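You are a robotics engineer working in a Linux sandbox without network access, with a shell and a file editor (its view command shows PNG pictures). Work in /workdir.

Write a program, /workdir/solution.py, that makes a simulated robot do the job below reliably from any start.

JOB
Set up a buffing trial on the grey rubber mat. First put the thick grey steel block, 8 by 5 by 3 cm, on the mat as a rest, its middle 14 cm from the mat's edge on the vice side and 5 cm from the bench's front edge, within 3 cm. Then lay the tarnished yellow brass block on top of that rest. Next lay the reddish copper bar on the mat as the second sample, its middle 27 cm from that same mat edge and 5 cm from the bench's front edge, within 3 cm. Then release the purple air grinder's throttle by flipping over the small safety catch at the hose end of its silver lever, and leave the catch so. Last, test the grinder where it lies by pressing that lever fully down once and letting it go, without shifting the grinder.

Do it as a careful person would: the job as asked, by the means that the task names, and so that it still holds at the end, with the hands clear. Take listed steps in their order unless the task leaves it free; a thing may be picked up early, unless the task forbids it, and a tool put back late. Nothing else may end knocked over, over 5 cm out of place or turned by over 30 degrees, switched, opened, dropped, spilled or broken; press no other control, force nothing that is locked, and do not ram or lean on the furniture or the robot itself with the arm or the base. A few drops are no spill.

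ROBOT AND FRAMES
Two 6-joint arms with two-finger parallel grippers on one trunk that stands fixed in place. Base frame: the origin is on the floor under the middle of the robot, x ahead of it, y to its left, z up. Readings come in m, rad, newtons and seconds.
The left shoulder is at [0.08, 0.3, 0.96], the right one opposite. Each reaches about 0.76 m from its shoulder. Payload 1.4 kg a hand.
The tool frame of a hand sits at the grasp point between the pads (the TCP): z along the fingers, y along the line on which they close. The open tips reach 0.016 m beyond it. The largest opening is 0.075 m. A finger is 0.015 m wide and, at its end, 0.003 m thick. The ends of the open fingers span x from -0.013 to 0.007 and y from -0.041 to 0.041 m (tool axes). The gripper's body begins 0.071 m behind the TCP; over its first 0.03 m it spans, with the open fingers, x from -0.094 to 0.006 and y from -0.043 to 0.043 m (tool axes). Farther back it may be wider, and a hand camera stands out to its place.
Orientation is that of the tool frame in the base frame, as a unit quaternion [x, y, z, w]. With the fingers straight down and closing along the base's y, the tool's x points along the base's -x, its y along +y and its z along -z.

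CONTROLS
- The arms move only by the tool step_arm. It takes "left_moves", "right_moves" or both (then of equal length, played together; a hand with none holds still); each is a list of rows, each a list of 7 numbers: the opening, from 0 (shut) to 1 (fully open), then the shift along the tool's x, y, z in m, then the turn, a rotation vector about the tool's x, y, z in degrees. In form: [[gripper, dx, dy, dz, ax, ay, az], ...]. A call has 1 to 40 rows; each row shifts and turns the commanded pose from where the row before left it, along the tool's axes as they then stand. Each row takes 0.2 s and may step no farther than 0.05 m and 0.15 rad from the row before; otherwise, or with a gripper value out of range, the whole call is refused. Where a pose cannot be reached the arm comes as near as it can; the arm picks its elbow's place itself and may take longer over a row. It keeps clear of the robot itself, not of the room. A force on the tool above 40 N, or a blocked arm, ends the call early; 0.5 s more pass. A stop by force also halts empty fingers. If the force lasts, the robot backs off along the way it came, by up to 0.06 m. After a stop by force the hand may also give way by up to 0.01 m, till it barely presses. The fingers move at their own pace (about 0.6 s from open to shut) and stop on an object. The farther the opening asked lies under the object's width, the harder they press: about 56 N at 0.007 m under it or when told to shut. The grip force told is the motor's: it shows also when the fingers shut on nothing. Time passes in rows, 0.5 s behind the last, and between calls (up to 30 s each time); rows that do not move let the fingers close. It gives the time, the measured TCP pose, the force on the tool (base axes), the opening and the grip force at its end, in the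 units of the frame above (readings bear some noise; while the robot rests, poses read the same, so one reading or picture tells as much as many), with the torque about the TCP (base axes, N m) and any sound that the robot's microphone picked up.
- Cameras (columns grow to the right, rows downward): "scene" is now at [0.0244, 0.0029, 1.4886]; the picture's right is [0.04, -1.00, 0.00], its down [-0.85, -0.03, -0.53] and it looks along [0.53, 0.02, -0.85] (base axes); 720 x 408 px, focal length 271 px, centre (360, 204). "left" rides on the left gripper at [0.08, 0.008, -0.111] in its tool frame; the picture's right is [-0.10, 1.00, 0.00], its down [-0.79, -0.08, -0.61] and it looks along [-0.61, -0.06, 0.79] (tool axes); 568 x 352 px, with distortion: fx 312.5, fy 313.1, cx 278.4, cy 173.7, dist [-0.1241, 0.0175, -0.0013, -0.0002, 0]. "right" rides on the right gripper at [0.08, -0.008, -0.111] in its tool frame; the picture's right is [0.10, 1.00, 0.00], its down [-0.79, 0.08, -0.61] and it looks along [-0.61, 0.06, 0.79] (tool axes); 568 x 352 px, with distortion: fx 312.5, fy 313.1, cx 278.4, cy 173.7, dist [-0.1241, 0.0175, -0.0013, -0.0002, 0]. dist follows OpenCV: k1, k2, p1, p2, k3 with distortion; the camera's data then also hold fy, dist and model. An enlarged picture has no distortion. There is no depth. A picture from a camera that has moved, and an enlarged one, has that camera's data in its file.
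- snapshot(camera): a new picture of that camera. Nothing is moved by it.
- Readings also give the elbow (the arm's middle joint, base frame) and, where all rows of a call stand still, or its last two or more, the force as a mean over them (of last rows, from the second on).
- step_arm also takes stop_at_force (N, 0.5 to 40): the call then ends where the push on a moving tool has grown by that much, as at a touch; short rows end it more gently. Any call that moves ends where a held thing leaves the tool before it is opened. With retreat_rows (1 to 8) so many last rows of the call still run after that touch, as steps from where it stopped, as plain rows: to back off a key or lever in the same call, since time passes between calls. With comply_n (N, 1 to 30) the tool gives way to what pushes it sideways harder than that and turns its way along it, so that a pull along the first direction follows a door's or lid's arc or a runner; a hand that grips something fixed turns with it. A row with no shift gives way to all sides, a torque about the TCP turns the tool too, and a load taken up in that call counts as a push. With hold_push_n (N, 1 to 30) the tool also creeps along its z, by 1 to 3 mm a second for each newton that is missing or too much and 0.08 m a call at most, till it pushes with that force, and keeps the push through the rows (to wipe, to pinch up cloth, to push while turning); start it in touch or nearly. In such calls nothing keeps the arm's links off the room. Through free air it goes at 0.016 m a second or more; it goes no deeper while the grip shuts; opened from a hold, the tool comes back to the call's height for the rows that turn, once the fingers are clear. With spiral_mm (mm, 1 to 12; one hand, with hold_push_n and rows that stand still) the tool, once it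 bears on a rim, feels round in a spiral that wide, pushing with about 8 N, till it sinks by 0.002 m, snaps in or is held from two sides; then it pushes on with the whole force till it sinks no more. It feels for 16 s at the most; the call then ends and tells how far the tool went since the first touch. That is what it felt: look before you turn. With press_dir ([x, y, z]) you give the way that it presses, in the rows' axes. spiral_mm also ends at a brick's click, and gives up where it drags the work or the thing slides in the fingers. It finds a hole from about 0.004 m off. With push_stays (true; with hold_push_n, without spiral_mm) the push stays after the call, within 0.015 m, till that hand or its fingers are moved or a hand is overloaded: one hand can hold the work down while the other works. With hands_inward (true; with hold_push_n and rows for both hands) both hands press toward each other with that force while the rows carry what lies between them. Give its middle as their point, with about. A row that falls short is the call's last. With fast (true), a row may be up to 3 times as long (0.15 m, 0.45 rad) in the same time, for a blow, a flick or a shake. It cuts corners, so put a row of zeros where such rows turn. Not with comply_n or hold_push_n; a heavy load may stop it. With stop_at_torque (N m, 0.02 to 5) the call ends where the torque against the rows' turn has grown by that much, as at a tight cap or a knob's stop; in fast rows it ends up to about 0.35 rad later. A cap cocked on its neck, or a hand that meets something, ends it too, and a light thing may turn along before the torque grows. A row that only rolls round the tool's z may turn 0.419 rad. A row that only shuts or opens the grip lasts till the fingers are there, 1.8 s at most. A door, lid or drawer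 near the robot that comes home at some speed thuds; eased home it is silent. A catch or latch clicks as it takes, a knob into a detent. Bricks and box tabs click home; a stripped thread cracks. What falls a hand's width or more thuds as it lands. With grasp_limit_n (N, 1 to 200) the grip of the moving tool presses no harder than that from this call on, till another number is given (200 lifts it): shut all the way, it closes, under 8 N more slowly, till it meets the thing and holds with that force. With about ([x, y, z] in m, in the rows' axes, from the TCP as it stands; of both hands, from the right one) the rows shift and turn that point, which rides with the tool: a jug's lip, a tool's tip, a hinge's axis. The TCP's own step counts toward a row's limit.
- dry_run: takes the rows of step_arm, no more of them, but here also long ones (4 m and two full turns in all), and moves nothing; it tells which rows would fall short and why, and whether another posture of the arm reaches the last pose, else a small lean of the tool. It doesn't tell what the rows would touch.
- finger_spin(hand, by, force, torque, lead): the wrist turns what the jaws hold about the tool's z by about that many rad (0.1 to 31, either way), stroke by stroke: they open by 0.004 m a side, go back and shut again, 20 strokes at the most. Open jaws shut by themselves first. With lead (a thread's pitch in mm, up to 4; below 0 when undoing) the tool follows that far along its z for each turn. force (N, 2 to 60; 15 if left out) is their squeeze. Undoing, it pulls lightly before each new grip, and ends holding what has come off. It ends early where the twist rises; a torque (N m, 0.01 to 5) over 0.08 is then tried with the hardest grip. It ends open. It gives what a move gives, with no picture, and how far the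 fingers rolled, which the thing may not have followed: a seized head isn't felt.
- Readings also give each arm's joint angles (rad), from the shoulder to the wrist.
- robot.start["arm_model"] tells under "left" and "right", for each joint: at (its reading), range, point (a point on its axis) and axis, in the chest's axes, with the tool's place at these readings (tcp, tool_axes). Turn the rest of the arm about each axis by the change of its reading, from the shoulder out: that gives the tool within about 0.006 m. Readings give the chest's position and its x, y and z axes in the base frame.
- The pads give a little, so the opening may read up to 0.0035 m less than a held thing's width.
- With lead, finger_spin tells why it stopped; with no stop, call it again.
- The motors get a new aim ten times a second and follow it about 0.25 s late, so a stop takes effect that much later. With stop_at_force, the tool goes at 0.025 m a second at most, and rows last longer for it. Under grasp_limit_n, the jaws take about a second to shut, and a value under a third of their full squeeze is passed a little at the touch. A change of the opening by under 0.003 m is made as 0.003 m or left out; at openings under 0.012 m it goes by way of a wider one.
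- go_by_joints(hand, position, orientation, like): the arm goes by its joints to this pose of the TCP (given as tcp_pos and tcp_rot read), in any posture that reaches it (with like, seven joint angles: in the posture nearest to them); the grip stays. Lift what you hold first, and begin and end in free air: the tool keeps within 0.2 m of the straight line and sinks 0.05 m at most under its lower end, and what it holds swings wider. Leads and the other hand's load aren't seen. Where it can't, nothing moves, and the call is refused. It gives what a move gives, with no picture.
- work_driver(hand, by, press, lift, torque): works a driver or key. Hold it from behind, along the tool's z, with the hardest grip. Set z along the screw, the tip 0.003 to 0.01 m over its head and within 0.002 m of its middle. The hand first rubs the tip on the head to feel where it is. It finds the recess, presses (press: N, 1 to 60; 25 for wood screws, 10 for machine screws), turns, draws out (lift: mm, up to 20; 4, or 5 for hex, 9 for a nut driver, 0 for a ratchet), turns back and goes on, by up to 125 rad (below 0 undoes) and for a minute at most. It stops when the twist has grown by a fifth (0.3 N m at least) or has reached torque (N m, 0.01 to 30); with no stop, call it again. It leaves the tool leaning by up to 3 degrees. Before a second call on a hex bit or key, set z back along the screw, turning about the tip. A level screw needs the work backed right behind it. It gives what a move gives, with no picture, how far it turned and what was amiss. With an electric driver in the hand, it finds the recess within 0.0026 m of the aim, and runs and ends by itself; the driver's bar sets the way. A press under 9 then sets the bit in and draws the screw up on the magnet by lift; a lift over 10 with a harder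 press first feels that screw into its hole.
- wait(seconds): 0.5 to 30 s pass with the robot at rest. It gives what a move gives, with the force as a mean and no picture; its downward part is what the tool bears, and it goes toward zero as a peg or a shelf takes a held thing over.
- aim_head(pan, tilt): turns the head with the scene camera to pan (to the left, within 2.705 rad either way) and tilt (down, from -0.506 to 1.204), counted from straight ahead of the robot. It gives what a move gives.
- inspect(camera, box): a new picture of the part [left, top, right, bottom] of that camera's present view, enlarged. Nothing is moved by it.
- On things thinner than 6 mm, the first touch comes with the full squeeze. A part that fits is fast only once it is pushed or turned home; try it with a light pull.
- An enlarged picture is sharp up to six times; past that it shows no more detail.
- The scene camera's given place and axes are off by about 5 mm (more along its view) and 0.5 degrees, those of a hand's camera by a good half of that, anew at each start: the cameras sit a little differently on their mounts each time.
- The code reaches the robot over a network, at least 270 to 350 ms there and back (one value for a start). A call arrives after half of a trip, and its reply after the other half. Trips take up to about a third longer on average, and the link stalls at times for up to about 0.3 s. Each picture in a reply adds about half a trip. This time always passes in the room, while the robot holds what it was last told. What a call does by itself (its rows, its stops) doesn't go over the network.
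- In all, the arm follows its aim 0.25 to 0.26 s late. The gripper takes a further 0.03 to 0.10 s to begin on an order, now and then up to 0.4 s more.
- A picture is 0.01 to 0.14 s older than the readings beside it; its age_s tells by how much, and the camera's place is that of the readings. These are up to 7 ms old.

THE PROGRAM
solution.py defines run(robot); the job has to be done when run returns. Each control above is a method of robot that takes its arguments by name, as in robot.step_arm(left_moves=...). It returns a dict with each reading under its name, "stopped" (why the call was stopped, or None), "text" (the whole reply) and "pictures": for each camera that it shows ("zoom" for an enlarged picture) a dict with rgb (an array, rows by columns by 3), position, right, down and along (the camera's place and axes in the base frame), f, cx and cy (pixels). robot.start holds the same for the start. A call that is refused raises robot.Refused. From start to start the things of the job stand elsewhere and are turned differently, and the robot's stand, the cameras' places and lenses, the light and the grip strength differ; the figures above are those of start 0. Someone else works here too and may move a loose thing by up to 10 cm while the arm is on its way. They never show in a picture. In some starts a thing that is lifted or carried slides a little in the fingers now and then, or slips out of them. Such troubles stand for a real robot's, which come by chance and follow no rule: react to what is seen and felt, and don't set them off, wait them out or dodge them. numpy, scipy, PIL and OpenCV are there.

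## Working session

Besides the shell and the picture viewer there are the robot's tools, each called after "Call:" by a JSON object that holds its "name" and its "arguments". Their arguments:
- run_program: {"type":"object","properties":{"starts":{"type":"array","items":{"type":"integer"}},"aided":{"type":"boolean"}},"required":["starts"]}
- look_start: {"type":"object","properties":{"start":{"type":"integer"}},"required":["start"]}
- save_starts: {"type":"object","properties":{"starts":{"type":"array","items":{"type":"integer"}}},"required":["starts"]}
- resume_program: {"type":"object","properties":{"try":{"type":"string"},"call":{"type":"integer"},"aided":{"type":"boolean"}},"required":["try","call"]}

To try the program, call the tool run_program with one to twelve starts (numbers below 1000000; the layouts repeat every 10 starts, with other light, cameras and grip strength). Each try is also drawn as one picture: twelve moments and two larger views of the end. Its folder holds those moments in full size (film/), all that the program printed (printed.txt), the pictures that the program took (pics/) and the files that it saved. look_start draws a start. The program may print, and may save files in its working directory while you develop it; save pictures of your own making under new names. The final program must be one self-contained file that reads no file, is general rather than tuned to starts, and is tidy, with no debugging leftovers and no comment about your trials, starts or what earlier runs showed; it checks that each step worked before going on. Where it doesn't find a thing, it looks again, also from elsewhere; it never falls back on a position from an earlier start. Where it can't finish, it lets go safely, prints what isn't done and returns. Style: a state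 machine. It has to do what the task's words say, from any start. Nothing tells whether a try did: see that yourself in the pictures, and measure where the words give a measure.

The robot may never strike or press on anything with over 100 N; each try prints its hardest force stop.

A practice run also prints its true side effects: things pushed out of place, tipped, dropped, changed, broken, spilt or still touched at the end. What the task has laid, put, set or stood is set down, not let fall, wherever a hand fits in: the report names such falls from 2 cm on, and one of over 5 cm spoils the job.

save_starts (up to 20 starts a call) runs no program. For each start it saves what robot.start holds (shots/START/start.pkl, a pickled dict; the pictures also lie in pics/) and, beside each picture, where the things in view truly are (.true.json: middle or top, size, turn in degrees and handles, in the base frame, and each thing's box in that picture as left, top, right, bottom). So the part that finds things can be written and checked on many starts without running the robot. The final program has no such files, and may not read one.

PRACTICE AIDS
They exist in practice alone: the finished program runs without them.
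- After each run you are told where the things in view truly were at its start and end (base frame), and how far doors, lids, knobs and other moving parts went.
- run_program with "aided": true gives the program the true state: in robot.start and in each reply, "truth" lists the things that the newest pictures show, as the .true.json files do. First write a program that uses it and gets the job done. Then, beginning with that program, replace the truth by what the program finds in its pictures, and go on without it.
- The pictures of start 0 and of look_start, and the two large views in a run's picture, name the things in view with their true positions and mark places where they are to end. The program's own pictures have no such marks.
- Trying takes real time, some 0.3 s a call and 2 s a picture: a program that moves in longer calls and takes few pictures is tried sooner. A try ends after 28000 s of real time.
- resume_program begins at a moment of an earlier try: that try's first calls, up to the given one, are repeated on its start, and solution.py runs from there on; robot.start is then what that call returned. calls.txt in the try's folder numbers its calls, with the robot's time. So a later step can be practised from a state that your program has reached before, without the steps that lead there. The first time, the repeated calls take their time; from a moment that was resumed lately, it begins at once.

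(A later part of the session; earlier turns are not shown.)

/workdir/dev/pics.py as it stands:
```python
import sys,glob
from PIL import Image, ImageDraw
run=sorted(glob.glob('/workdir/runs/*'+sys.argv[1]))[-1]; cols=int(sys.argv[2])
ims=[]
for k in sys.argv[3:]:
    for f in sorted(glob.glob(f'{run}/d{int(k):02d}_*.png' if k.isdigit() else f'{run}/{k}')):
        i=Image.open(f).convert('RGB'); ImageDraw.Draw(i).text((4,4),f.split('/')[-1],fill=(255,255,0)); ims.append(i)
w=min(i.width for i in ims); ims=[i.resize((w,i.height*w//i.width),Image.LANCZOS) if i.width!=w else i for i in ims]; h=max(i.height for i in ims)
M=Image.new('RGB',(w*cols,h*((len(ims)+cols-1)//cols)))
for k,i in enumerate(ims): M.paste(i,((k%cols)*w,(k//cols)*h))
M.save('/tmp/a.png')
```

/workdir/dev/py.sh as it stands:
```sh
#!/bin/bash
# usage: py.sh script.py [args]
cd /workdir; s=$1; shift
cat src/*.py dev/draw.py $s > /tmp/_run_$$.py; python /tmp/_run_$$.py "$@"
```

```bash
cd /workdir && dev/py.sh dev/pics.py 016_start2 2 6 7 8 9 && cat src/d_body.py src/e_arm.py
```

```text
# ---------------------------------------------------------------- the robot's body

FULL_OPENING = 0.075
TIP = np.array([0.005, 0.0, 0.013])  # the fingers' lowest corner, in the tool frame
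# Slices through a finger: z, the x of its slanted edge, its thickness.
FINGER = np.array([[0.013, -0.004, 0.003], [0.002, -0.012, 0.005], [-0.012, -0.024, 0.007],
                   [-0.024, -0.037, 0.012], [-0.036, -0.052, 0.017], [-0.046, -0.070, 0.021],
                   [-0.054, -0.094, 0.024], [-0.071, -0.094, 0.024]])


def aimed(heading, tilt, lean=0.0):
    """Tool axes for fingers that point down, tilted forward along the heading, leaning sideways."""
    heading, tilt, lean = np.broadcast_arrays(heading, tilt, lean)
    angles = np.stack([heading, lean, np.pi - tilt], axis=-1)
    return Rotation.from_euler("ZXY", angles.reshape(-1, 3)).as_matrix().reshape(heading.shape + (3, 3))


def hand_balls(opening):
    """Balls (x, y, z, radius) that cover the hand, in the tool frame."""
    balls = []
    for z, far, thick in FINGER:
        for x in np.linspace(0.006, far, 2 + int((0.006 - far) / 0.016)):
            for side in (-1, 1):
                balls += [(x, side * (opening / 2 + out), z, 0.0) for out in (0.0, thick)]
    for x, y in itertools.product(np.linspace(-0.094, 0.006, 6), np.linspace(-0.044, 0.044, 5)):
        balls += [(x, y, -0.072, 0.0), (x, y, -0.1, 0.0)]
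    balls += [(-0.044, 0, z, 0.032) for z in (-0.12, -0.145)]
    balls += [(x, 0, -0.167, 0.04) for x in (-0.044, -0.09)]
    balls += [(x, 0, -0.128, 0.007) for x in (0.0, 0.02, 0.04, 0.06)]
    balls.append((0.083, 0, -0.128, 0.014))
    return np.array(balls)


def box_balls(box):
    """Points on a box's edges and faces, in the form of hand_balls."""
    steps = [np.linspace(-s / 2, s / 2, 2 + int(s / 0.018)) for s in box.size]
    points = box.pose.to_world(list(itertools.product(*steps)))
    return np.column_stack([points, np.zeros(len(points))])


class Linkage:
    """Closed-form postures of one arm."""

    STIFFNESS = np.array([80, 80, 80, 10, 10, 10])  # N m per rad
    FRICTION = np.array([4, 0, 9, 8, 6, 4.5]) / 1000  # how far a turning joint trails, in rad
    FRICTION_BY_REACH = np.array([0, 0.024, 0, 0, 0, 0])

    def __init__(self, model, chest):
        points, axes = np.array(model["point"]) + chest, np.array(model["axis"])
        self.limits = np.array(model["range"])[[1, 3, 4, 5, 6]]
        self.base = np.array([*points[0, :2], points[1, 2]])
        self.offset = np.linalg.norm(points[1] - self.base)
        self.upper, self.fore = np.linalg.norm(np.diff(points[2:5], axis=0), axis=1)
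        along = np.linalg.lstsq(np.column_stack([axes[5], -axes[6]]), points[6] - points[5], rcond=None)[0]
        wrist = points[5] + along[0] * axes[5]
        self.link = np.linalg.norm(wrist - points[4])
        self.wrist = np.array(model["tool_axes"]) @ (wrist - model["tcp"] - chest)
        bend = np.arccos(unit(points[3] - points[2]) @ unit(points[4] - points[3]))
        self.crook = model["at"][3] - bend

    def posture(self, p, R):
        """For stacks of tool poses: the spare reach (m, below 0 out of reach), then the angles,
        places and axes of the joints from the shoulder to the roll."""
        wrist = p + R @ self.wrist
        out = unit((wrist - self.base) * (1, 1, 0))
        across = np.cross(UP, out)
        fingers = R[..., 2]
        aside = (fingers * across).sum(axis=-1)
        flat = unit(fingers - aside[..., None] * across)
        joint = wrist - self.link * flat
        radial = ((joint - self.base) * out).sum(axis=-1) - self.offset
        rise = joint[..., 2] - self.base[2]
        span = np.hypot(radial, rise)
        cosine = (span ** 2 - self.upper ** 2 - self.fore ** 2) / (2 * self.upper * self.fore)
        bend = np.arccos(np.clip(cosine, -1, 1))
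        shoulder = np.arctan2(radial, rise) - np.arctan2(self.fore * np.sin(bend),
                                                         self.upper + self.fore * np.cos(bend))
        pitch = np.arctan2((flat * out).sum(axis=-1), flat[..., 2]) % (2 * np.pi)
        level = np.cross(across, flat)
        roll = np.arctan2((R[..., 1] * level).sum(axis=-1), (R[..., 0] * level).sum(axis=-1))
        angles = np.stack([shoulder, bend + self.crook, pitch - shoulder - bend - self.crook,
                           np.pi / 2 + np.arcsin(aside), roll], axis=-1)
        room = np.minimum(angles - self.limits[:, 0], self.limits[:, 1] - angles).min(axis=-1)
        spare = np.minimum.reduce([self.upper + self.fore - span, 0.15 * room, radial - 0.135])
        root = self.base + self.offset * out
        elbow = root + self.upper * (np.sin(shoulder)[..., None] * out + np.cos(shoulder)[..., None] * UP)
        return spare, angles, (root, elbow, joint, wrist, wrist), (across, across, across, level, fingers)

    def joints(self, pose):
        """The places and axes of all six joints, and the tool's shift and turn for a turn of each."""
        _, _, places, axes = self.posture(pose.p, pose.R)
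        places, axes = np.array((self.base, *places)), np.array((UP, *axes))
        return places, axes, np.hstack([np.cross(axes, pose.p - places), axes])

    def sliding(self, before, a, b):
        """Which way each joint has last turned (-1 to 1), after a move from a to b."""
        move = np.r_[b.p - a.p, turn_vector(b.R @ a.R.T)]
        return np.clip(before + np.linalg.lstsq(self.joints(b)[2].T, move, rcond=1e-3)[0] / 0.003, -1, 1)

    def braced(self, pose, push, sliding=0.0):
        """The command under which the springy joints reach the pose and there exert this force (N)."""
        places, axes, motions = self.joints(pose)
        gives = motions[:, :3] @ push / self.STIFFNESS
        friction = self.FRICTION + self.FRICTION_BY_REACH * abs(motions[1, 2]) + 0.07 * np.abs(gives) * (push[2] > 0)
        for place, axis, angle in reversed(list(zip(places, axes, gives + sliding * friction))):
            pose = pose.nudged(np.r_[0, 0, 0, axis * angle], place)
        return pose

    def solve(self, p, R):
        """The spare reach, and the middles of balls that cover the forearm."""
        spare, _, (_, elbow, joint, _, _), _ = self.posture(p, R)
        return spare, np.stack([joint + share * (elbow - joint) for share in (0, 0.2, 0.4, 0.6)], axis=-2)


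def clearance(boxes, p, R, balls, forearm=None, doubt=0.0):
    """For stacks of tool poses, the least gap between the balls and the boxes. A doubt about the
    tool's orientation (rad) takes off more of it the farther a ball is from the fingertips."""
    points = p[:, None] + balls[:, :3] @ R.transpose(0, 2, 1)
    radii = balls[:, 3] + doubt * np.linalg.norm(balls[:, :3], axis=1)
    if forearm is not None:
        points = np.concatenate([points, forearm], axis=1)
        radii = np.r_[radii, [0.045] * forearm.shape[1]]
    gap = np.full(len(p), 0.06)
    for box in boxes:
        near = np.flatnonzero(box.distance(p) < 0.4)
        if len(near):
            gap[near] = np.minimum(gap[near], (box.distance(points[near]) - radii).min(axis=1))
    return gap


def between(a, b, step=0.012, swing=0.07):
    """Evenly spaced poses from a (left out) to b, as stacks of places and axes."""
    spin = turn_vector(b.R @ a.R.T)
    count = int(np.ceil(max(np.linalg.norm(b.p - a.p) / step, np.linalg.norm(spin) / swing, 1)))
    shares = np.arange(1, count + 1)[:, None] / count
    return a.p + shares * (b.p - a.p), turn(shares * spin) @ a.R


def cheapest_route(nodes, costs, passable):
    """The cheapest way from nodes[0] to nodes[1], straightened; legs are tested once they are wanted."""
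    costs, tested = costs.copy(), set()
    for _ in range(120):
        total, before = dijkstra(costs, indices=0, return_predecessors=True)
        if not np.isfinite(total[1]):
            return None
        order = [1]
        while order[0] != 0:
            order.insert(0, before[order[0]])
        legs = set(zip(order, order[1:]))
        blocked = {(a, b) for a, b in legs - tested if not passable(nodes[a], nodes[b])}
        tested |= legs - blocked
        for a, b in blocked:
            costs[a, b] = np.inf
        if not blocked:
            ahead, route = [nodes[k] for k in order], []
            while len(ahead) > 1:
                reach = next(k for k in range(len(ahead) - 1, 0, -1) if k == 1 or passable(ahead[0], ahead[k]))
                ahead = ahead[reach:]
                route.append(ahead[0])
            return route
    return None


# ---------------------------------------------------------------- moving an arm

class Setback(Exception):
    """A step did not go as planned; the state machine looks again and retries."""


class Arm:
    """One arm. Its methods take true poses; `error` is how far these lie from the readings.
    `aim` is the reading asked for, `command` the same with allowances for friction and for `push`."""

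    FLEX = 0.055  # the share of the arm's give that its readings miss

    def __init__(self, robot, side):
        self.robot, self.side = robot, side
        self.linkage = Linkage(robot.start["arm_model"][side], np.array(robot.start["chest position"]))
        self.error, self.mount = np.zeros(6), np.zeros(3)
        self.matched = False
        self.take(robot.start)
        self.opening = self.width
        self.resume()

    def resume(self):
        """Goes on from where the arm was halted."""
        self.aim = self.command = self.reading
        self.push, self.sliding = np.zeros(3), np.zeros(6)

    def take(self, reply):
        def of(key):
            return np.array(reply[f"{self.side}_{key}"], float)
        self.reading = Pose(of("tcp_pos"), Rotation.from_quat(of("tcp_rot")).as_matrix())
        self.width, self.force = float(of("width")), of("ft_force")
        self.heard = " ".join(line for line in reply.get("text", "").splitlines() if line.startswith("heard"))

    @property
    def pose(self):
        pose = self.linkage.braced(self.reading, -self.FLEX * self.push)
        return pose.nudged(self.error, pose.p)

    @property
    def tip(self):
        return self.pose.to_world(TIP)

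    def as_read(self, p, R):
        return p - self.error[:3], turn(-self.error[3:]) @ R

    def solve(self, p, R):
        return self.linkage.solve(*self.as_read(p, R))

    def play(self, aims, push=None, **options):
        """Sends these aims as rows, easing to a new push on the way. False if the arm was stopped."""
        pushes = np.linspace(self.push, self.push if push is None else push, len(aims) + 1)[1:]
        steps, last, former, sliding = [], self.command, self.aim, self.sliding
        for aim, exerted in zip(aims, pushes):
            sliding, former = self.linkage.sliding(sliding, former, aim), aim
            braced = self.linkage.braced(aim, exerted * (1 + self.FLEX), sliding)
            for place, axes in zip(*between(last, braced, 0.045, 0.14)):
                command = Pose(place, axes)
                step = last.inverse() @ command
                row = [self.opening / FULL_OPENING, *step.p.tolist(), *np.degrees(turn_vector(step.R)).tolist()]
                steps.append((row, command, aim, exerted, sliding))
                last = command
        for first in range(0, len(steps), 40):
            batch = steps[first:first + 40]
            reply = self.robot.step_arm(**{f"{self.side}_moves": [step[0] for step in batch]}, **options)
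            self.take(reply)
            _, self.command, self.aim, self.push, self.sliding = batch[-1]
            if reply["stopped"] or "out of reach" in reply["text"]:
                self.resume()
                return False
        return True

    def follow(self, route, step=0.025, **options):
        """Moves through true poses, easing in and out of each leg."""
        aims, last = [], self.aim
        for pose in route:
            goal = Pose(*self.as_read(pose.p, pose.R))
            spin = turn_vector(goal.R @ last.R.T)
            size = max(np.linalg.norm(goal.p - last.p) / step, np.linalg.norm(spin) / min(0.12, 5 * step))
            paces = np.ones(max(1, int(np.ceil(size + 0.8 * (size > 1)))))
            paces[[0, -1]] = 0.6 if len(paces) > 2 else 1
            for share in np.cumsum(paces) / paces.sum():
                aims.append(Pose(last.p + share * (goal.p - last.p), turn(share * spin) @ last.R))
            last = goal
        if not self.play(aims, **options):
            raise Setback(f"the {self.side} arm was stopped on its way")

    def close_in(self, goal, gain=1.0, step=0.005, **options):
        """Moves on by what the readings still lack of the goal, which works off the joints' lag."""
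        lack = np.r_[goal.p - self.pose.p, turn_vector(goal.R @ self.pose.R.T)]
        places, axes = between(self.aim, self.aim.nudged(gain * lack, self.aim.p), step, 0.04)
        if not self.play([Pose(*pose) for pose in zip(places, axes)], **options):
            raise Setback(f"the {self.side} hand met something")

    def settle(self, goal, within=0.0015, tries=3):
        for _ in range(tries):
            miss = np.linalg.norm(goal.p - self.pose.p)
            if miss > 0.03:
                raise Setback(f"the {self.side} hand does not get where it is sent")
            if miss > within:
                self.close_in(goal, 0.8)

    def approach(self, contact, back=(0.03, 0.008)):
        """Goes in along the fingers, feeling for anything in the way."""
        for distance in back:
            self.close_in(contact.moved(-distance * contact.R[:, 2]), stop_at_force=25)
        self.close_in(contact, stop_at_force=25)
        self.settle(contact, tries=2)

    def bear(self, push, frame):
        """Bears on what the fingertips touch with this force, and keeps them in the frame's x-z plane."""
        across, here = frame.R[:, 1], self.pose.p - self.error[:3]
        aside = across @ (self.aim.p - here) - 0.7 * frame.to_local(self.tip)[1]
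        if not self.play([Pose(here + aside * across, self.aim.R)] * 2, push):
            raise Setback(f"the {self.side} hand was stopped while it pushed")

    def relax(self):
        """Lets the push die away, without meaning to move."""
        self.play([self.aim] * (2 + int(np.linalg.norm(self.push))), np.zeros(3))

    def set_opening(self, opening):
        self.opening = float(np.clip(opening, 0, FULL_OPENING))
        self.play([self.aim])

    def parked(self, swing=1.0):
        """A pose drawn back from the bench and swung outward, out of the head camera's way."""
        heading = swing * np.radians(55) * np.sign(self.linkage.base[1])
        place = self.linkage.base + yawed(heading) @ (0.21, 0, 0.10)
        return Pose(place, aimed(heading, np.radians(20)))

    def withdraw(self):
        """The first move, before anything is known: straight back from the bench, up, then aside."""
        self.set_opening(0.03)
        ahead = self.parked(0.0)
        back = Pose(np.array([ahead.p[0], *self.pose.p[1:]]), self.pose.R)
        self.follow([back, Pose(np.array([*back.p[:2], ahead.p[2]]), ahead.R), self.parked(0.5), self.parked()])
```

View /tmp/a.png

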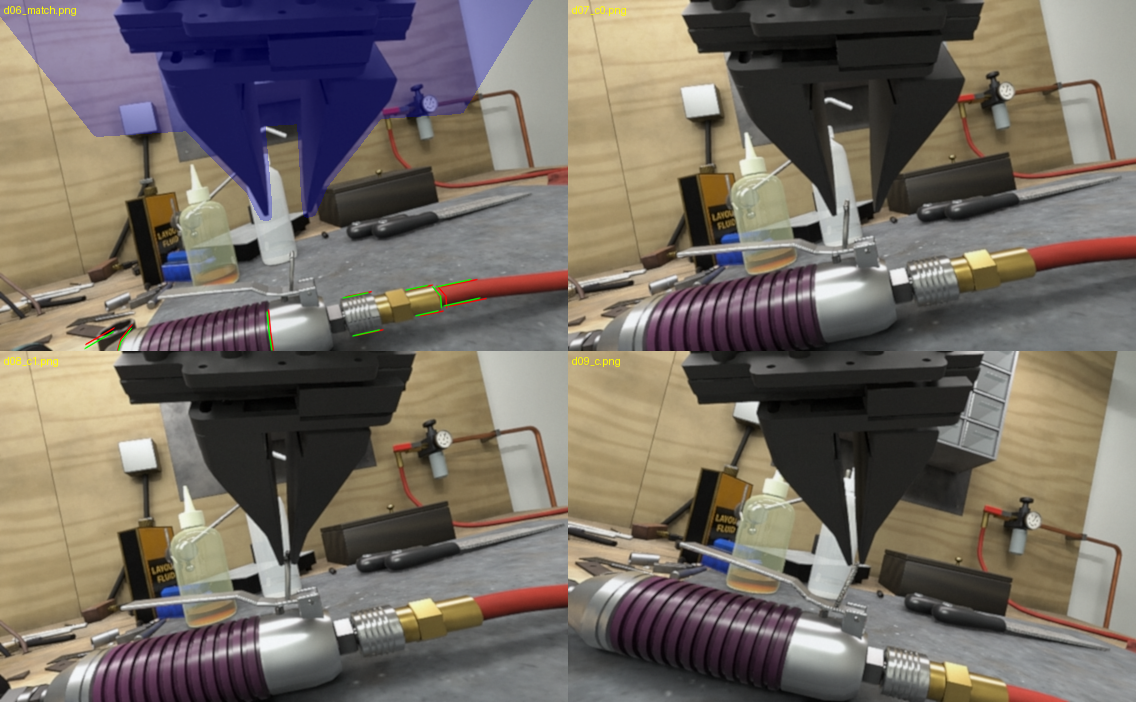

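```bash
cd /workdir && cat src/a_head.py src/b_view.py src/c_find.py
```

```text
"""Sets up a buffing trial: steel rest, brass block, copper bar, safety catch, throttle test.

The head camera finds the things on the bench. Before each contact, the hand's own camera is
matched to them, which tells how far the hand truly is from its readings.
"""
import itertools
from dataclasses import dataclass, field, replace

import cv2
import numpy as np
from scipy import ndimage
from scipy.optimize import least_squares
from scipy.sparse.csgraph import dijkstra
from scipy.spatial.transform import Rotation

BENCH_Z = 0.88
MAT_Z = BENCH_Z + 0.008
UP = np.array([0.0, 0.0, 1.0])
SIZES = {"steel": (0.08, 0.05, 0.03), "brass": (0.06, 0.03, 0.02), "copper": (0.09, 0.025, 0.016)}
DENSITIES = {"steel": 7850, "brass": 8500, "copper": 8900}


# ---------------------------------------------------------------- geometry

def turn(vector):
    """Rotation matrix of a rotation vector (rad); a stack of vectors gives a stack."""
    return Rotation.from_rotvec(vector).as_matrix()


def turn_vector(matrix):
    return Rotation.from_matrix(matrix).as_rotvec()


def yawed(angle):
    return turn(np.multiply.outer(angle, UP))


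def unit(vector):
    return vector / np.linalg.norm(vector, axis=-1, keepdims=True)


def wrap(angle, period=2 * np.pi):
    return (angle + period / 2) % period - period / 2


@dataclass
class Pose:
    """A place and its axes (the columns of R)."""
    p: np.ndarray
    R: np.ndarray

    def __matmul__(self, other):
        return Pose(self.p + self.R @ other.p, self.R @ other.R)

    def inverse(self):
        return Pose(-self.R.T @ self.p, self.R.T)

    def to_world(self, points):
        return np.asarray(points) @ self.R.T + self.p

    def to_local(self, points):
        return (np.asarray(points) - self.p) @ self.R

    def moved(self, shift):
        return Pose(self.p + shift, self.R)

    def nudged(self, step, about):
        """Shifted by step[:3] and turned by step[3:] about a point, in the world's axes."""
        spin = cv2.Rodrigues(np.asarray(step[3:], float))[0]
        return Pose(about + spin @ (self.p - about) + step[:3], spin @ self.R)

    @property
    def yaw(self):
        return np.arctan2(self.R[1, 0], self.R[0, 0])


@dataclass
class Box:
    pose: Pose
    size: np.ndarray

    SIGNS = np.array(list(itertools.product((-1, 1), repeat=3)))

    @property
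    def top(self):
        return self.pose.p[2] + self.size[2] / 2

    @property
    def bottom(self):
        return self.pose.p[2] - self.size[2] / 2

    def corners(self):
        return self.pose.to_world(self.SIGNS * self.size / 2)

    def distance(self, points):
        over = np.abs(self.pose.to_local(points)) - self.size / 2
        return np.linalg.norm(np.maximum(over, 0), axis=-1) + np.minimum(over.max(axis=-1), 0)

    def edges(self, eye):
        """The edges seen from eye, and for each how far it can be trusted."""
        half = self.size / 2
        local_eye = self.pose.to_local(eye)
        found, weights = [], []
        for along in range(3):
            a, b = (along + 1) % 3, (along + 2) % 3
            for sa, sb in itertools.product((-1, 1), repeat=2):
                facing = int(sa * local_eye[a] > half[a]) + int(sb * local_eye[b] > half[b])
                if facing:
                    ends = np.zeros((2, 3))
                    ends[:, along] = -0.88 * half[along], 0.88 * half[along]
                    ends[:, a], ends[:, b] = sa * (half[a] - 0.0004), sb * (half[b] - 0.0004)
                    found.append(self.pose.to_world(ends))
                    weights.append(1.0 if facing == 1 else 0.35)
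        return np.array(found), np.array(weights)


# ---------------------------------------------------------------- pictures

class View:
    """A picture without distortion and the place of its camera."""

    def __init__(self, picture):
        self.rgb = np.asarray(picture["rgb"])
        self.f = picture["f"]
        self.centre = np.array([picture["cx"], picture["cy"]]) - 0.5
        axes = np.column_stack([picture[key] for key in ("right", "down", "along")])
        self.pose = Pose(np.array(picture["position"], float), Rotation.from_matrix(axes).as_matrix())
        self.shape = np.array(self.rgb.shape[1::-1])
        self.hidden = np.zeros(self.rgb.shape[:2], np.float32)
        logs = np.log(cv2.GaussianBlur(self.rgb.astype(np.float32), (0, 0), 0.9) + 12)
        red, green, blue = np.moveaxis(logs, 2, 0)
        self.tones = np.dstack([(red + 2 * green + blue) / 4, red - green, green - blue])
        weighted = without_ribs(self.tones) * np.float32([1, 2.5, 2])
        self.slopes = cv2.Sobel(weighted, -1, 1, 0) / 8, cv2.Sobel(weighted, -1, 0, 1) / 8

    def project(self, points, pose=None):
        local = (pose or self.pose).to_local(points)
        return self.centre + self.f * local[..., :2] / np.maximum(local[..., 2:], 1e-3)

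    def rays(self, pixels):
        flat = (np.asarray(pixels, float) - self.centre) / self.f
        return np.concatenate([flat, np.ones(flat.shape[:-1] + (1,))], axis=-1) @ self.pose.R.T

    def on_level(self, pixels, z):
        rays = self.rays(pixels)
        return self.pose.p + rays * (z - self.pose.p[2]) / rays[..., 2:]

    def shows(self, pixels, border=2):
        inside = ((pixels > border) & (pixels < self.shape - 1 - border)).all(axis=-1)
        return inside & (sample(self.hidden, pixels) < 0.5)

    def hide(self, points, grow=3):
        """Marks the outline of a convex body as telling nothing about what lies behind."""
        hull = cv2.convexHull(np.clip(self.project(points), -5000, 5000).astype(np.int32))
        cv2.fillConvexPoly(self.hidden, hull, 1.0)
        if grow:
            cv2.polylines(self.hidden, [hull], True, 1.0, 2 * grow)

    def slope_across(self, pixels, normals):
        return sum(sample(self.slopes[k], pixels) * normals[..., k, None] for k in range(2))


def without_ribs(tones):
    """The tones with the purple sleeve painted over evenly, since its ribs look all alike."""
    purple = ((tones[..., 1] > 0.09) & (tones[..., 2] < -0.12)).astype(np.uint8)
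    count, labels, stats, _ = cv2.connectedComponentsWithStats(cv2.dilate(purple, np.ones((7, 7), np.uint8)))
    if count < 2:
        return tones
    sleeve = (labels == 1 + stats[1:, cv2.CC_STAT_AREA].argmax()) & (purple > 0)
    if sleeve.sum() < 150:
        return tones
    gap = 2 * int(np.sqrt(sleeve.sum()) / 10) + 3
    cover = cv2.morphologyEx(sleeve.astype(np.float32), cv2.MORPH_CLOSE, cv2.getStructuringElement(cv2.MORPH_ELLIPSE, (gap, gap)))
    cover = cv2.GaussianBlur(cv2.erode(cover, np.ones((3, 3), np.uint8)), (0, 0), 0.9)[..., None]
    return tones * (1 - cover) + np.median(tones[sleeve], axis=0) * cover


def sample(image, pixels):
    """The image's values at any array of pixel places."""
    flat = np.asarray(pixels, np.float32).reshape(-1, 2)
    count = len(flat)
    grid = np.resize(flat, (-(-count // 1024), 1024, 2)) if count > 1024 else flat[None]
    values = cv2.remap(image, grid, None, cv2.INTER_LINEAR, borderMode=cv2.BORDER_REPLICATE)
    return values.reshape((-1,) + image.shape[2:])[:count].reshape(np.shape(pixels)[:-1] + image.shape[2:])


def firmness(slope):
    """0 for no edge, near 1 for a clear one."""
    strength = (slope ** 2).sum(axis=-1)
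    return strength / (strength + 0.03 ** 2)


def trace_edge(view, ends, reach):
    """Seeks the straight edge near a line of pixels: two points on it, as shares of the line and
    pixels, its normal and its firmness; None if too little of the line is in view."""
    length = np.linalg.norm(ends[1] - ends[0])
    if not 5 < length < 5000:
        return None
    shares = np.linspace(0, 1, int(np.clip(length / 2, 8, 60)))
    normal = (ends[1] - ends[0])[::-1] * (-1, 1) / length
    points = ends[0] + shares[:, None] * (ends[1] - ends[0])
    seen = view.shows(points)
    if seen.sum() < 6:
        return None
    shares, points = shares[seen], points[seen]
    offsets = np.arange(-2 * reach, 2 * reach + 1) / 2
    slopes = view.slope_across(points[:, None] + offsets[:, None] * normal, normal)
    first, last = np.meshgrid(*[np.arange(len(offsets))] * 2, indexing="ij")
    blend = (shares - shares[0]) / (shares[-1] - shares[0])
    index = np.rint(first[..., None] * (1 - blend) + last[..., None] * blend).astype(int)
    along = slopes[np.arange(len(points)), index]
    parts = np.stack([part.mean(axis=2) for part in np.array_split(along, 3, axis=2)], axis=2)
    size = np.sqrt(np.linalg.norm(parts, axis=-1)).mean(axis=-1)
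    size *= 1 - 0.15 * (offsets[first] ** 2 + offsets[last] ** 2) / reach ** 2
    size[np.abs(offsets[first] - offsets[last]) > 1 + 0.15 * length * (shares[-1] - shares[0])] = 0
    i, j = np.unravel_index(size.argmax(), size.shape)
    found = np.array([points[0] + offsets[i] * normal, points[-1] + offsets[j] * normal])
    cover = min(1.0, length * (shares[-1] - shares[0]) / 40)
    return shares[[0, -1]], found, normal, firmness(parts[i, j]).mean() * np.sqrt(cover)


def fit_edges(view, lines, weights, camera_at, spread, start, reaches):
    """Finds the parameters for which the camera pose camera_at(parameters) lays the 3D lines on
    the picture's edges; spread is how far each may be expected to lie from zero."""
    state = np.array(start, float)
    for reach in reaches:
        pose = camera_at(state)
        points, pixels, normals, trust = [], [], [], []
        for line, weight in zip(lines, weights):
            traced = trace_edge(view, view.project(line, pose), reach)
            if traced:
                shares, found, normal, firm = traced
                depth = pose.to_local(line)[:, 2]
                shares = shares / depth[1] / (shares / depth[1] + (1 - shares) / depth[0])
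                points += list(line[0] + shares[:, None] * (line[1] - line[0]))
                pixels += list(found)
                normals += [normal] * 2
                trust += [weight * firm] * 2
        if not points:
            break
        points, pixels, normals, trust = map(np.array, (points, pixels, normals, trust))
        soft = max(0.8, reach / 3)

        def misses(scaled):
            off = ((view.project(points, camera_at(scaled * spread)) - pixels) * normals).sum(axis=1)
            off = np.sign(off) * soft * np.sqrt(np.log1p((off / soft) ** 2))
            return np.r_[off * trust / 0.6, scaled]

        state = least_squares(misses, state / spread, method="lm", max_nfev=120).x * spread
    return state


def edge_support(view, lines, weights, pose=None):
    """How firmly the picture shows these lines (0 to 1), and which share of them is in view."""
    firm = seen = whole = 0.0
    for ends, weight in zip(view.project(lines, pose), weights):
        length = np.linalg.norm(ends[1] - ends[0])
        points = np.linspace(ends[0], ends[1], 12)
        normal = (ends[1] - ends[0])[::-1] * (-1, 1) / max(length, 1e-6)
        slopes = view.slope_across(points + np.array([-1, 0, 1])[:, None, None] * normal, normal)
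        shown = view.shows(points).reshape(3, 4).all(axis=1)
        best = firmness(slopes.reshape(3, 3, 4, 3).mean(axis=2)).max(axis=0)
        firm += weight * length * (best * shown).mean()
        seen += weight * length * shown.mean()
        whole += weight * length
    return firm / max(seen, 1e-6), seen / max(whole, 1e-6)


# ---------------------------------------------------------------- finding things

# Colours as (red over green, green over blue) in log steps from the mat's grey, and their spread.
COLOURS = {"steel": ((0.035, 0.02), (0.04, 0.05)), "brass": ((0.25, 0.66), (0.10, 0.20)),
           "copper": ((0.42, 0.34), (0.16, 0.11)), "purple": ((0.36, -0.24), (0.17, 0.12)),
           "blue": ((-0.28, -0.52), (0.13, 0.18))}
USUAL_GREY = np.array([-0.05, -0.04])

# The grinder's frame: on its axis amid the purple sleeve, x toward the disc, z up.
AXIS_Z = MAT_Z + 0.021
# Pairs of (x, radius): hose, ferrule, coupler, housing, sleeve, nose; and where the colour changes.
GRINDER_FLANKS = (((-0.185, 0.006), (-0.159, 0.006)), ((-0.154, 0.008), (-0.138, 0.008)),
                  ((-0.112, 0.0113), (-0.094, 0.0113)), ((-0.066, 0.0197), (-0.046, 0.0197)),
                  ((-0.04, 0.02), (0.0, 0.02)), ((0.0, 0.02), (0.04, 0.02)), ((0.057, 0.0197), (0.074, 0.0135)))
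GRINDER_RINGS = ((-0.156, 0.007), (-0.0435, 0.0197), (0.0435, 0.02))


def likeness(tones, name, grey):
    mean, spread = COLOURS[name]
    return np.exp(-0.5 * (((tones[..., 1:] - grey - mean) / spread) ** 2).sum(axis=-1))


def flat_pose(x, y, z, yaw):
    return Pose(np.array([x, y, z], float), yawed(yaw))


def level_grid(frame, xs, ys):
    return frame.to_world(np.stack(np.meshgrid(xs, ys, [0.0], indexing="ij"), axis=-1)[:, :, 0])


def span_box(frame, xs, ys, zs):
    """The box between these bounds of a frame."""
    bounds = np.array([xs, ys, zs], float)
    return Box(frame.moved(frame.R @ bounds.mean(axis=1)), bounds[:, 1] - bounds[:, 0])


def split(lines, weights, longest=0.05):
    """Cuts lines into pieces no longer than this."""
    parts, shares = [], []
    for (a, b), weight in zip(lines, weights):
        points = np.linspace(a, b, 2 + int(np.linalg.norm(b - a) / longest))
        parts += list(zip(points, points[1:]))
        shares += [weight] * (len(points) - 1)
    return np.array(parts).reshape(-1, 2, 3), np.array(shares)


def fit_flat(view, pose, outline, reaches, spread=(0.01, 0.01, 1e-5, 0.15)):
    """Shifts and turns a thing on its level until its outline lies on the picture's edges."""
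    for stage in (reaches[:1], reaches[1:]):
        def moved(state):
            return pose.nudged(np.r_[state[:3], 0, 0, state[3]], pose.p)
        seen_from = pose.inverse() @ view.pose
        lines, weights = outline(seen_from.p)
        pose = moved(fit_edges(view, lines, weights, lambda state: moved(state).inverse() @ view.pose,
                               np.array(spread), np.zeros(4), stage))
    lines, weights = outline(pose.to_local(view.pose.p))
    return (pose, *edge_support(view, pose.to_world(lines), weights))


def find_mat_corner(view):
    """The mat's front corner on the vice side: wood beside grey, and a dark drop before both."""
    step, best = 0.004, (0.0, None)
    xs, ys = np.arange(0.2, 1.1, step), np.arange(-0.8, 0.8, step)
    for yaw in np.radians(np.arange(-30, 31, 1.5)):
        grid = level_grid(flat_pose(0, 0, MAT_Z, yaw), xs, ys)
        pixels = view.project(grid)
        tones, shown = sample(view.tones, pixels), view.shows(pixels)
        warmth, light = tones[..., 1] + tones[..., 2], tones[..., 0]
        side = np.clip(np.gradient(warmth, axis=1) / 0.125, -1, 1) * shown
        front = np.clip(ndimage.correlate1d(light, [-1, 0, 0, 1, 0], axis=0) / 0.6, -1, 1) * shown
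        side = ndimage.uniform_filter1d(side, 70, axis=0, mode="constant", origin=-35)
        front = ndimage.uniform_filter1d(front, 120, axis=1, mode="constant", origin=20)
        score = np.minimum(side, front) + (side + front) / 2
        if score.max() > best[0]:
            best = score.max(), Pose(grid[np.unravel_index(score.argmax(), score.shape)], yawed(yaw))
    return best[1] if best[0] > 0.8 else None


def mat_outline(eye):
    """The edges at the mat's corner, in its frame; the foot of a side counts where that is seen."""
    lines = [[(0.005, 0, 0), (0.3, 0, 0)], [(0, -0.005, 0), (0, -0.4, 0)]]
    if eye[1] > 0.25 * eye[2]:
        lines.append([(0.005, 0, BENCH_Z - MAT_Z), (0.3, 0, BENCH_Z - MAT_Z)])
    return split(np.array(lines), np.ones(len(lines)), 0.06)


def find_bench_frame(view, mat):
    """On the bench's front edge in line with the mat's side: x into the bench, y toward the vice."""
    bench = mat.moved((BENCH_Z - MAT_Z) * UP)
    ys, offsets = np.arange(0.005, 0.2, 0.002), np.arange(-0.04, 0.015, 0.0005)
    best = (0.0, None)
    for yaw in np.radians(np.arange(-4, 4.1, 0.25)):
        frame = Pose(bench.p, yawed(bench.yaw + yaw))
        light = sample(view.tones, view.project(level_grid(frame, offsets, ys)))[..., 0]
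        rise = np.clip(light[6:] - light[:-6], -0.5, 0.5).mean(axis=1)
        if rise.max() > best[0]:
            best = rise.max(), frame.moved(frame.R[:, 0] * offsets[3 + rise.argmax()])
    return best[1] if best[0] > 0.1 else None


def resting_sizes(name):
    """A piece's sizes as it may rest: flat first, then on its side, then on its end."""
    a, b, c = SIZES[name]
    return [np.array(size) for size in ((a, b, c), (a, c, b), (b, c, a))]


def top_candidates(view, name, size, level, centre, radius, grey, count=5):
    """The poses at which a top face of this size and colour shows best."""
    step = 0.0015
    ticks = np.arange(-radius - 0.05, radius + 0.05, step)
    cells = np.rint(size[:2] / step).astype(int)
    found = []
    for yaw in np.radians(np.arange(0, 90, 6)):
        frame = flat_pose(*centre[:2], level + size[2], yaw)
        grid = level_grid(frame, ticks, ticks)
        pixels = view.project(grid)
        tones = cv2.GaussianBlur(sample(view.tones, pixels), (0, 0), 0.8)
        colour = (likeness(tones, name, grey) * view.shows(pixels)).astype(np.float32)
        slopes = [np.gradient(tones * np.float32([1, 2.5, 2]), axis=axis) for axis in (0, 1)]
        for quarter, shape in enumerate((cells, cells[::-1])):
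            sides = []
            for axis in (0, 1):
                window = np.ones(2, int)
                window[axis] = shape[1 - axis] // 3
                firm = firmness(cv2.blur(slopes[axis], tuple(window.tolist())) * 0.7)
                window[axis] = 2 * shape[1 - axis] // 3
                firm = ndimage.maximum_filter1d(cv2.blur(firm, tuple(window.tolist())), 3, axis=axis)
                sides += [np.roll(firm, sign * (shape[axis] // 2), axis) for sign in (-1, 1)]
            inner = cv2.blur(colour, tuple((shape[::-1] - 3).tolist()))
            score = (np.mean(sides, axis=0) + np.sort(sides, axis=0)[1]) * (0.15 + inner)
            score *= np.hypot(ticks[:, None], ticks) < radius
            for _ in range(2):
                i, j = np.unravel_index(score.argmax(), score.shape)
                place = grid[i, j] - UP * size[2] / 2
                found.append((score[i, j], Pose(place, yawed(yaw + quarter * np.pi / 2))))
                score[max(i - 12, 0):i + 12, max(j - 12, 0):j + 12] = 0
    chosen = []
    for _, pose in sorted(found, key=lambda entry: -entry[0]):
        if all(np.linalg.norm(pose.p - other.p) > 0.008 or abs(wrap(pose.yaw - other.yaw, np.pi)) > 0.25
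               for other in chosen):
            chosen.append(pose)
    return chosen[:count]


def colour_support(view, name, box, grey):
    """How much of the box's outline the piece's colour fills, and how much it spills around it."""
    hull = cv2.convexHull(view.project(box.corners()).astype(np.float32))[:, 0]
    rim = np.concatenate([np.linspace(a, b, 6, endpoint=False) for a, b in zip(hull, np.roll(hull, 1, 0))])
    middle = view.project(box.pose.p)
    shares = []
    for scales in ((0.25, 0.5, 0.7, 0.85), (1.2, 1.35)):
        pixels = middle + np.array(scales)[:, None, None] * (rim - middle)
        shown = view.shows(pixels)
        shares.append((likeness(sample(view.tones, pixels), name, grey) * shown).sum() / max(shown.sum(), 1))
    return shares


def fit_piece(view, name, box, grey, reaches=(5, 3, 2), **options):
    """The box drawn onto the picture's edges, and how well it then fits (0 to 1)."""
    shape = Box(flat_pose(0, 0, 0, 0), box.size)
    pose, firm, seen = fit_flat(view, box.pose, shape.edges, reaches, **options)
    box = Box(pose, box.size)
    inside, around = colour_support(view, name, box, grey)
    spill = 0.0 if name == "steel" else around
    return box, firm * min(1.0, seen / 0.6) * min(1.0, 0.4 + 1.5 * inside) * (1 - 0.6 * spill)


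def grinder_outline(eye):
    """Flanks and rings of the grinder as seen from eye, in its frame. The lever hides its top."""
    facing, distance = np.arctan2(eye[2], eye[1]), max(np.hypot(eye[1], eye[2]), 0.03)
    lines = []
    for (x0, r0), (x1, r1) in GRINDER_FLANKS:
        for angle in facing + np.array([-1, 1]) * np.arccos(r0 / distance):
            if np.sin(angle) < 0.5 or not -0.08 < x0 < 0.03:
                lines.append([(x, r * np.cos(angle), r * np.sin(angle)) for x, r in ((x0, r0), (x1, r1))])
    for x, r in GRINDER_RINGS:
        angles = facing + np.linspace(-0.85, 0.85, 5 if r > 0.01 else 3) * np.arccos(r / distance)
        ring = np.column_stack([np.full(len(angles), x), r * np.cos(angles), r * np.sin(angles)])
        lines += [[a, b] for a, b in zip(ring, ring[1:]) if a[2] + b[2] < 0.036 or x > 0]
    return np.array(lines), np.ones(len(lines))


def find_sleeve(view, bench, grey):
    """The purple sleeve's rough pose; x points to the end without the red hose."""
    xs, ys = np.arange(0.0, 0.45, 0.001), np.arange(-0.6, 0.3, 0.001)
    grid = level_grid(bench.moved((AXIS_Z - BENCH_Z) * UP), xs, ys)
    pixels = view.project(grid)
    tones = sample(view.tones, pixels)
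    purple = (tones[..., 1] - grey[0] > 0.1) & (tones[..., 2] - grey[1] < -0.07) & view.shows(pixels)
    labels, count = ndimage.label(ndimage.binary_opening(ndimage.binary_closing(purple, iterations=4), iterations=4))
    if not count:
        return None
    points = grid[labels == 1 + np.argmax(np.bincount(labels.ravel())[1:])]
    if not 1500 < len(points) < 8000:
        return None
    axis = np.linalg.svd(points - points.mean(axis=0), full_matrices=False)[2][0]
    reds = []
    for sign in (1, -1):
        frame = Pose(points.mean(axis=0), yawed(np.arctan2(sign * axis[1], sign * axis[0])))
        behind = level_grid(frame, np.arange(-0.26, -0.15, 0.002), np.arange(-0.05, 0.05, 0.002))
        tones = sample(view.tones, view.project(behind))
        reds.append((((tones[..., 1] - grey[0] > 0.5) & (tones[..., 2] - grey[1] < 0.25)).mean(), sign, frame))
    return max(reds)[2]


def vice_boxes(vice):
    """The vice, in a frame on the bench under the middle of its base plate's front edge."""
    return [span_box(vice, *bounds) for bounds in (
        ((0.0, 0.125), (-0.09, 0.09), (0.0, 0.021)),
        ((0.035, 0.07), (-0.083, 0.083), (0.0, 0.032)),
        ((0.0, 0.173), (-0.047, 0.047), (0.0, 0.116)),
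        ((-0.066, 0.03), (-0.067, 0.067), (0.07, 0.154)),
        ((0.03, 0.075), (-0.06, 0.06), (0.07, 0.14)),
        ((-0.045, 0.005), (-0.025, 0.025), (0.1, 0.163)),
        ((-0.115, -0.04), (-0.066, 0.066), (-0.02, 0.135)),
        ((-0.15, -0.1), (-0.03, 0.09), (-0.05, 0.075)))]


def grinder_boxes(grinder):
    """Body, lever, catch, spindle, disc and the first stretch of the hose."""
    return [span_box(grinder, *bounds) for bounds in (
        ((-0.082, 0.078), (-0.02, 0.02), (-0.02, 0.02)),
        ((-0.077, 0.03), (-0.008, 0.008), (0.02, 0.043)),
        ((-0.07, -0.04), (-0.006, 0.006), (0.02, 0.052)),
        ((0.078, 0.12), (-0.01, 0.01), (-0.01, 0.01)),
        ((0.12, 0.14), (-0.026, 0.026), (-0.026, 0.026)),
        ((-0.33, -0.082), (-0.012, 0.012), (-0.02, 0.011)))]


def vice_outline(_):
    lines = [[(0.005, -0.104, 0.005), (0.18, -0.104, 0.005)], [(0.184, -0.1, 0.005), (0.184, -0.06, 0.005)],
             [(0.08, -0.0455, 0.114), (0.168, -0.0455, 0.114)], [(0.08, 0.0455, 0.114), (0.168, 0.0455, 0.114)],
             [(0.171, -0.04, 0.114), (0.171, 0.04, 0.114)], [(-0.062, -0.06, 0.143), (-0.062, 0.06, 0.143)]]
    return np.array(lines), np.ones(len(lines))


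def find_vice(view, bench, grey):
    """Slides the vice's outline along the bench's front edge to where its blue and its edges show."""
    lines, weights = vice_outline(None)
    paint = np.array([(x, y, z) for x, z in ((-0.085, 0.115), (-0.1, 0.09)) for y in np.linspace(-0.045, 0.045, 7)]
                     + [(x, -0.047, z) for x in (0.09, 0.12, 0.15) for z in (0.05, 0.07, 0.09)])
    best = (0.0, None)
    for x, y in itertools.product(np.arange(-0.012, 0.013, 0.003), np.arange(0.15, 0.7, 0.002)):
        vice = bench.moved(bench.R @ (x, y, 0))
        blue = likeness(sample(view.tones, view.project(vice.to_world(paint))), "blue", grey).mean()
        if blue > 0.15:
            firm, seen = edge_support(view, vice.to_world(lines), weights)
            best = max(best, (firm * seen * (0.5 + blue), vice), key=lambda entry: entry[0])
    return best[1] if best[0] > 0.3 else None
```

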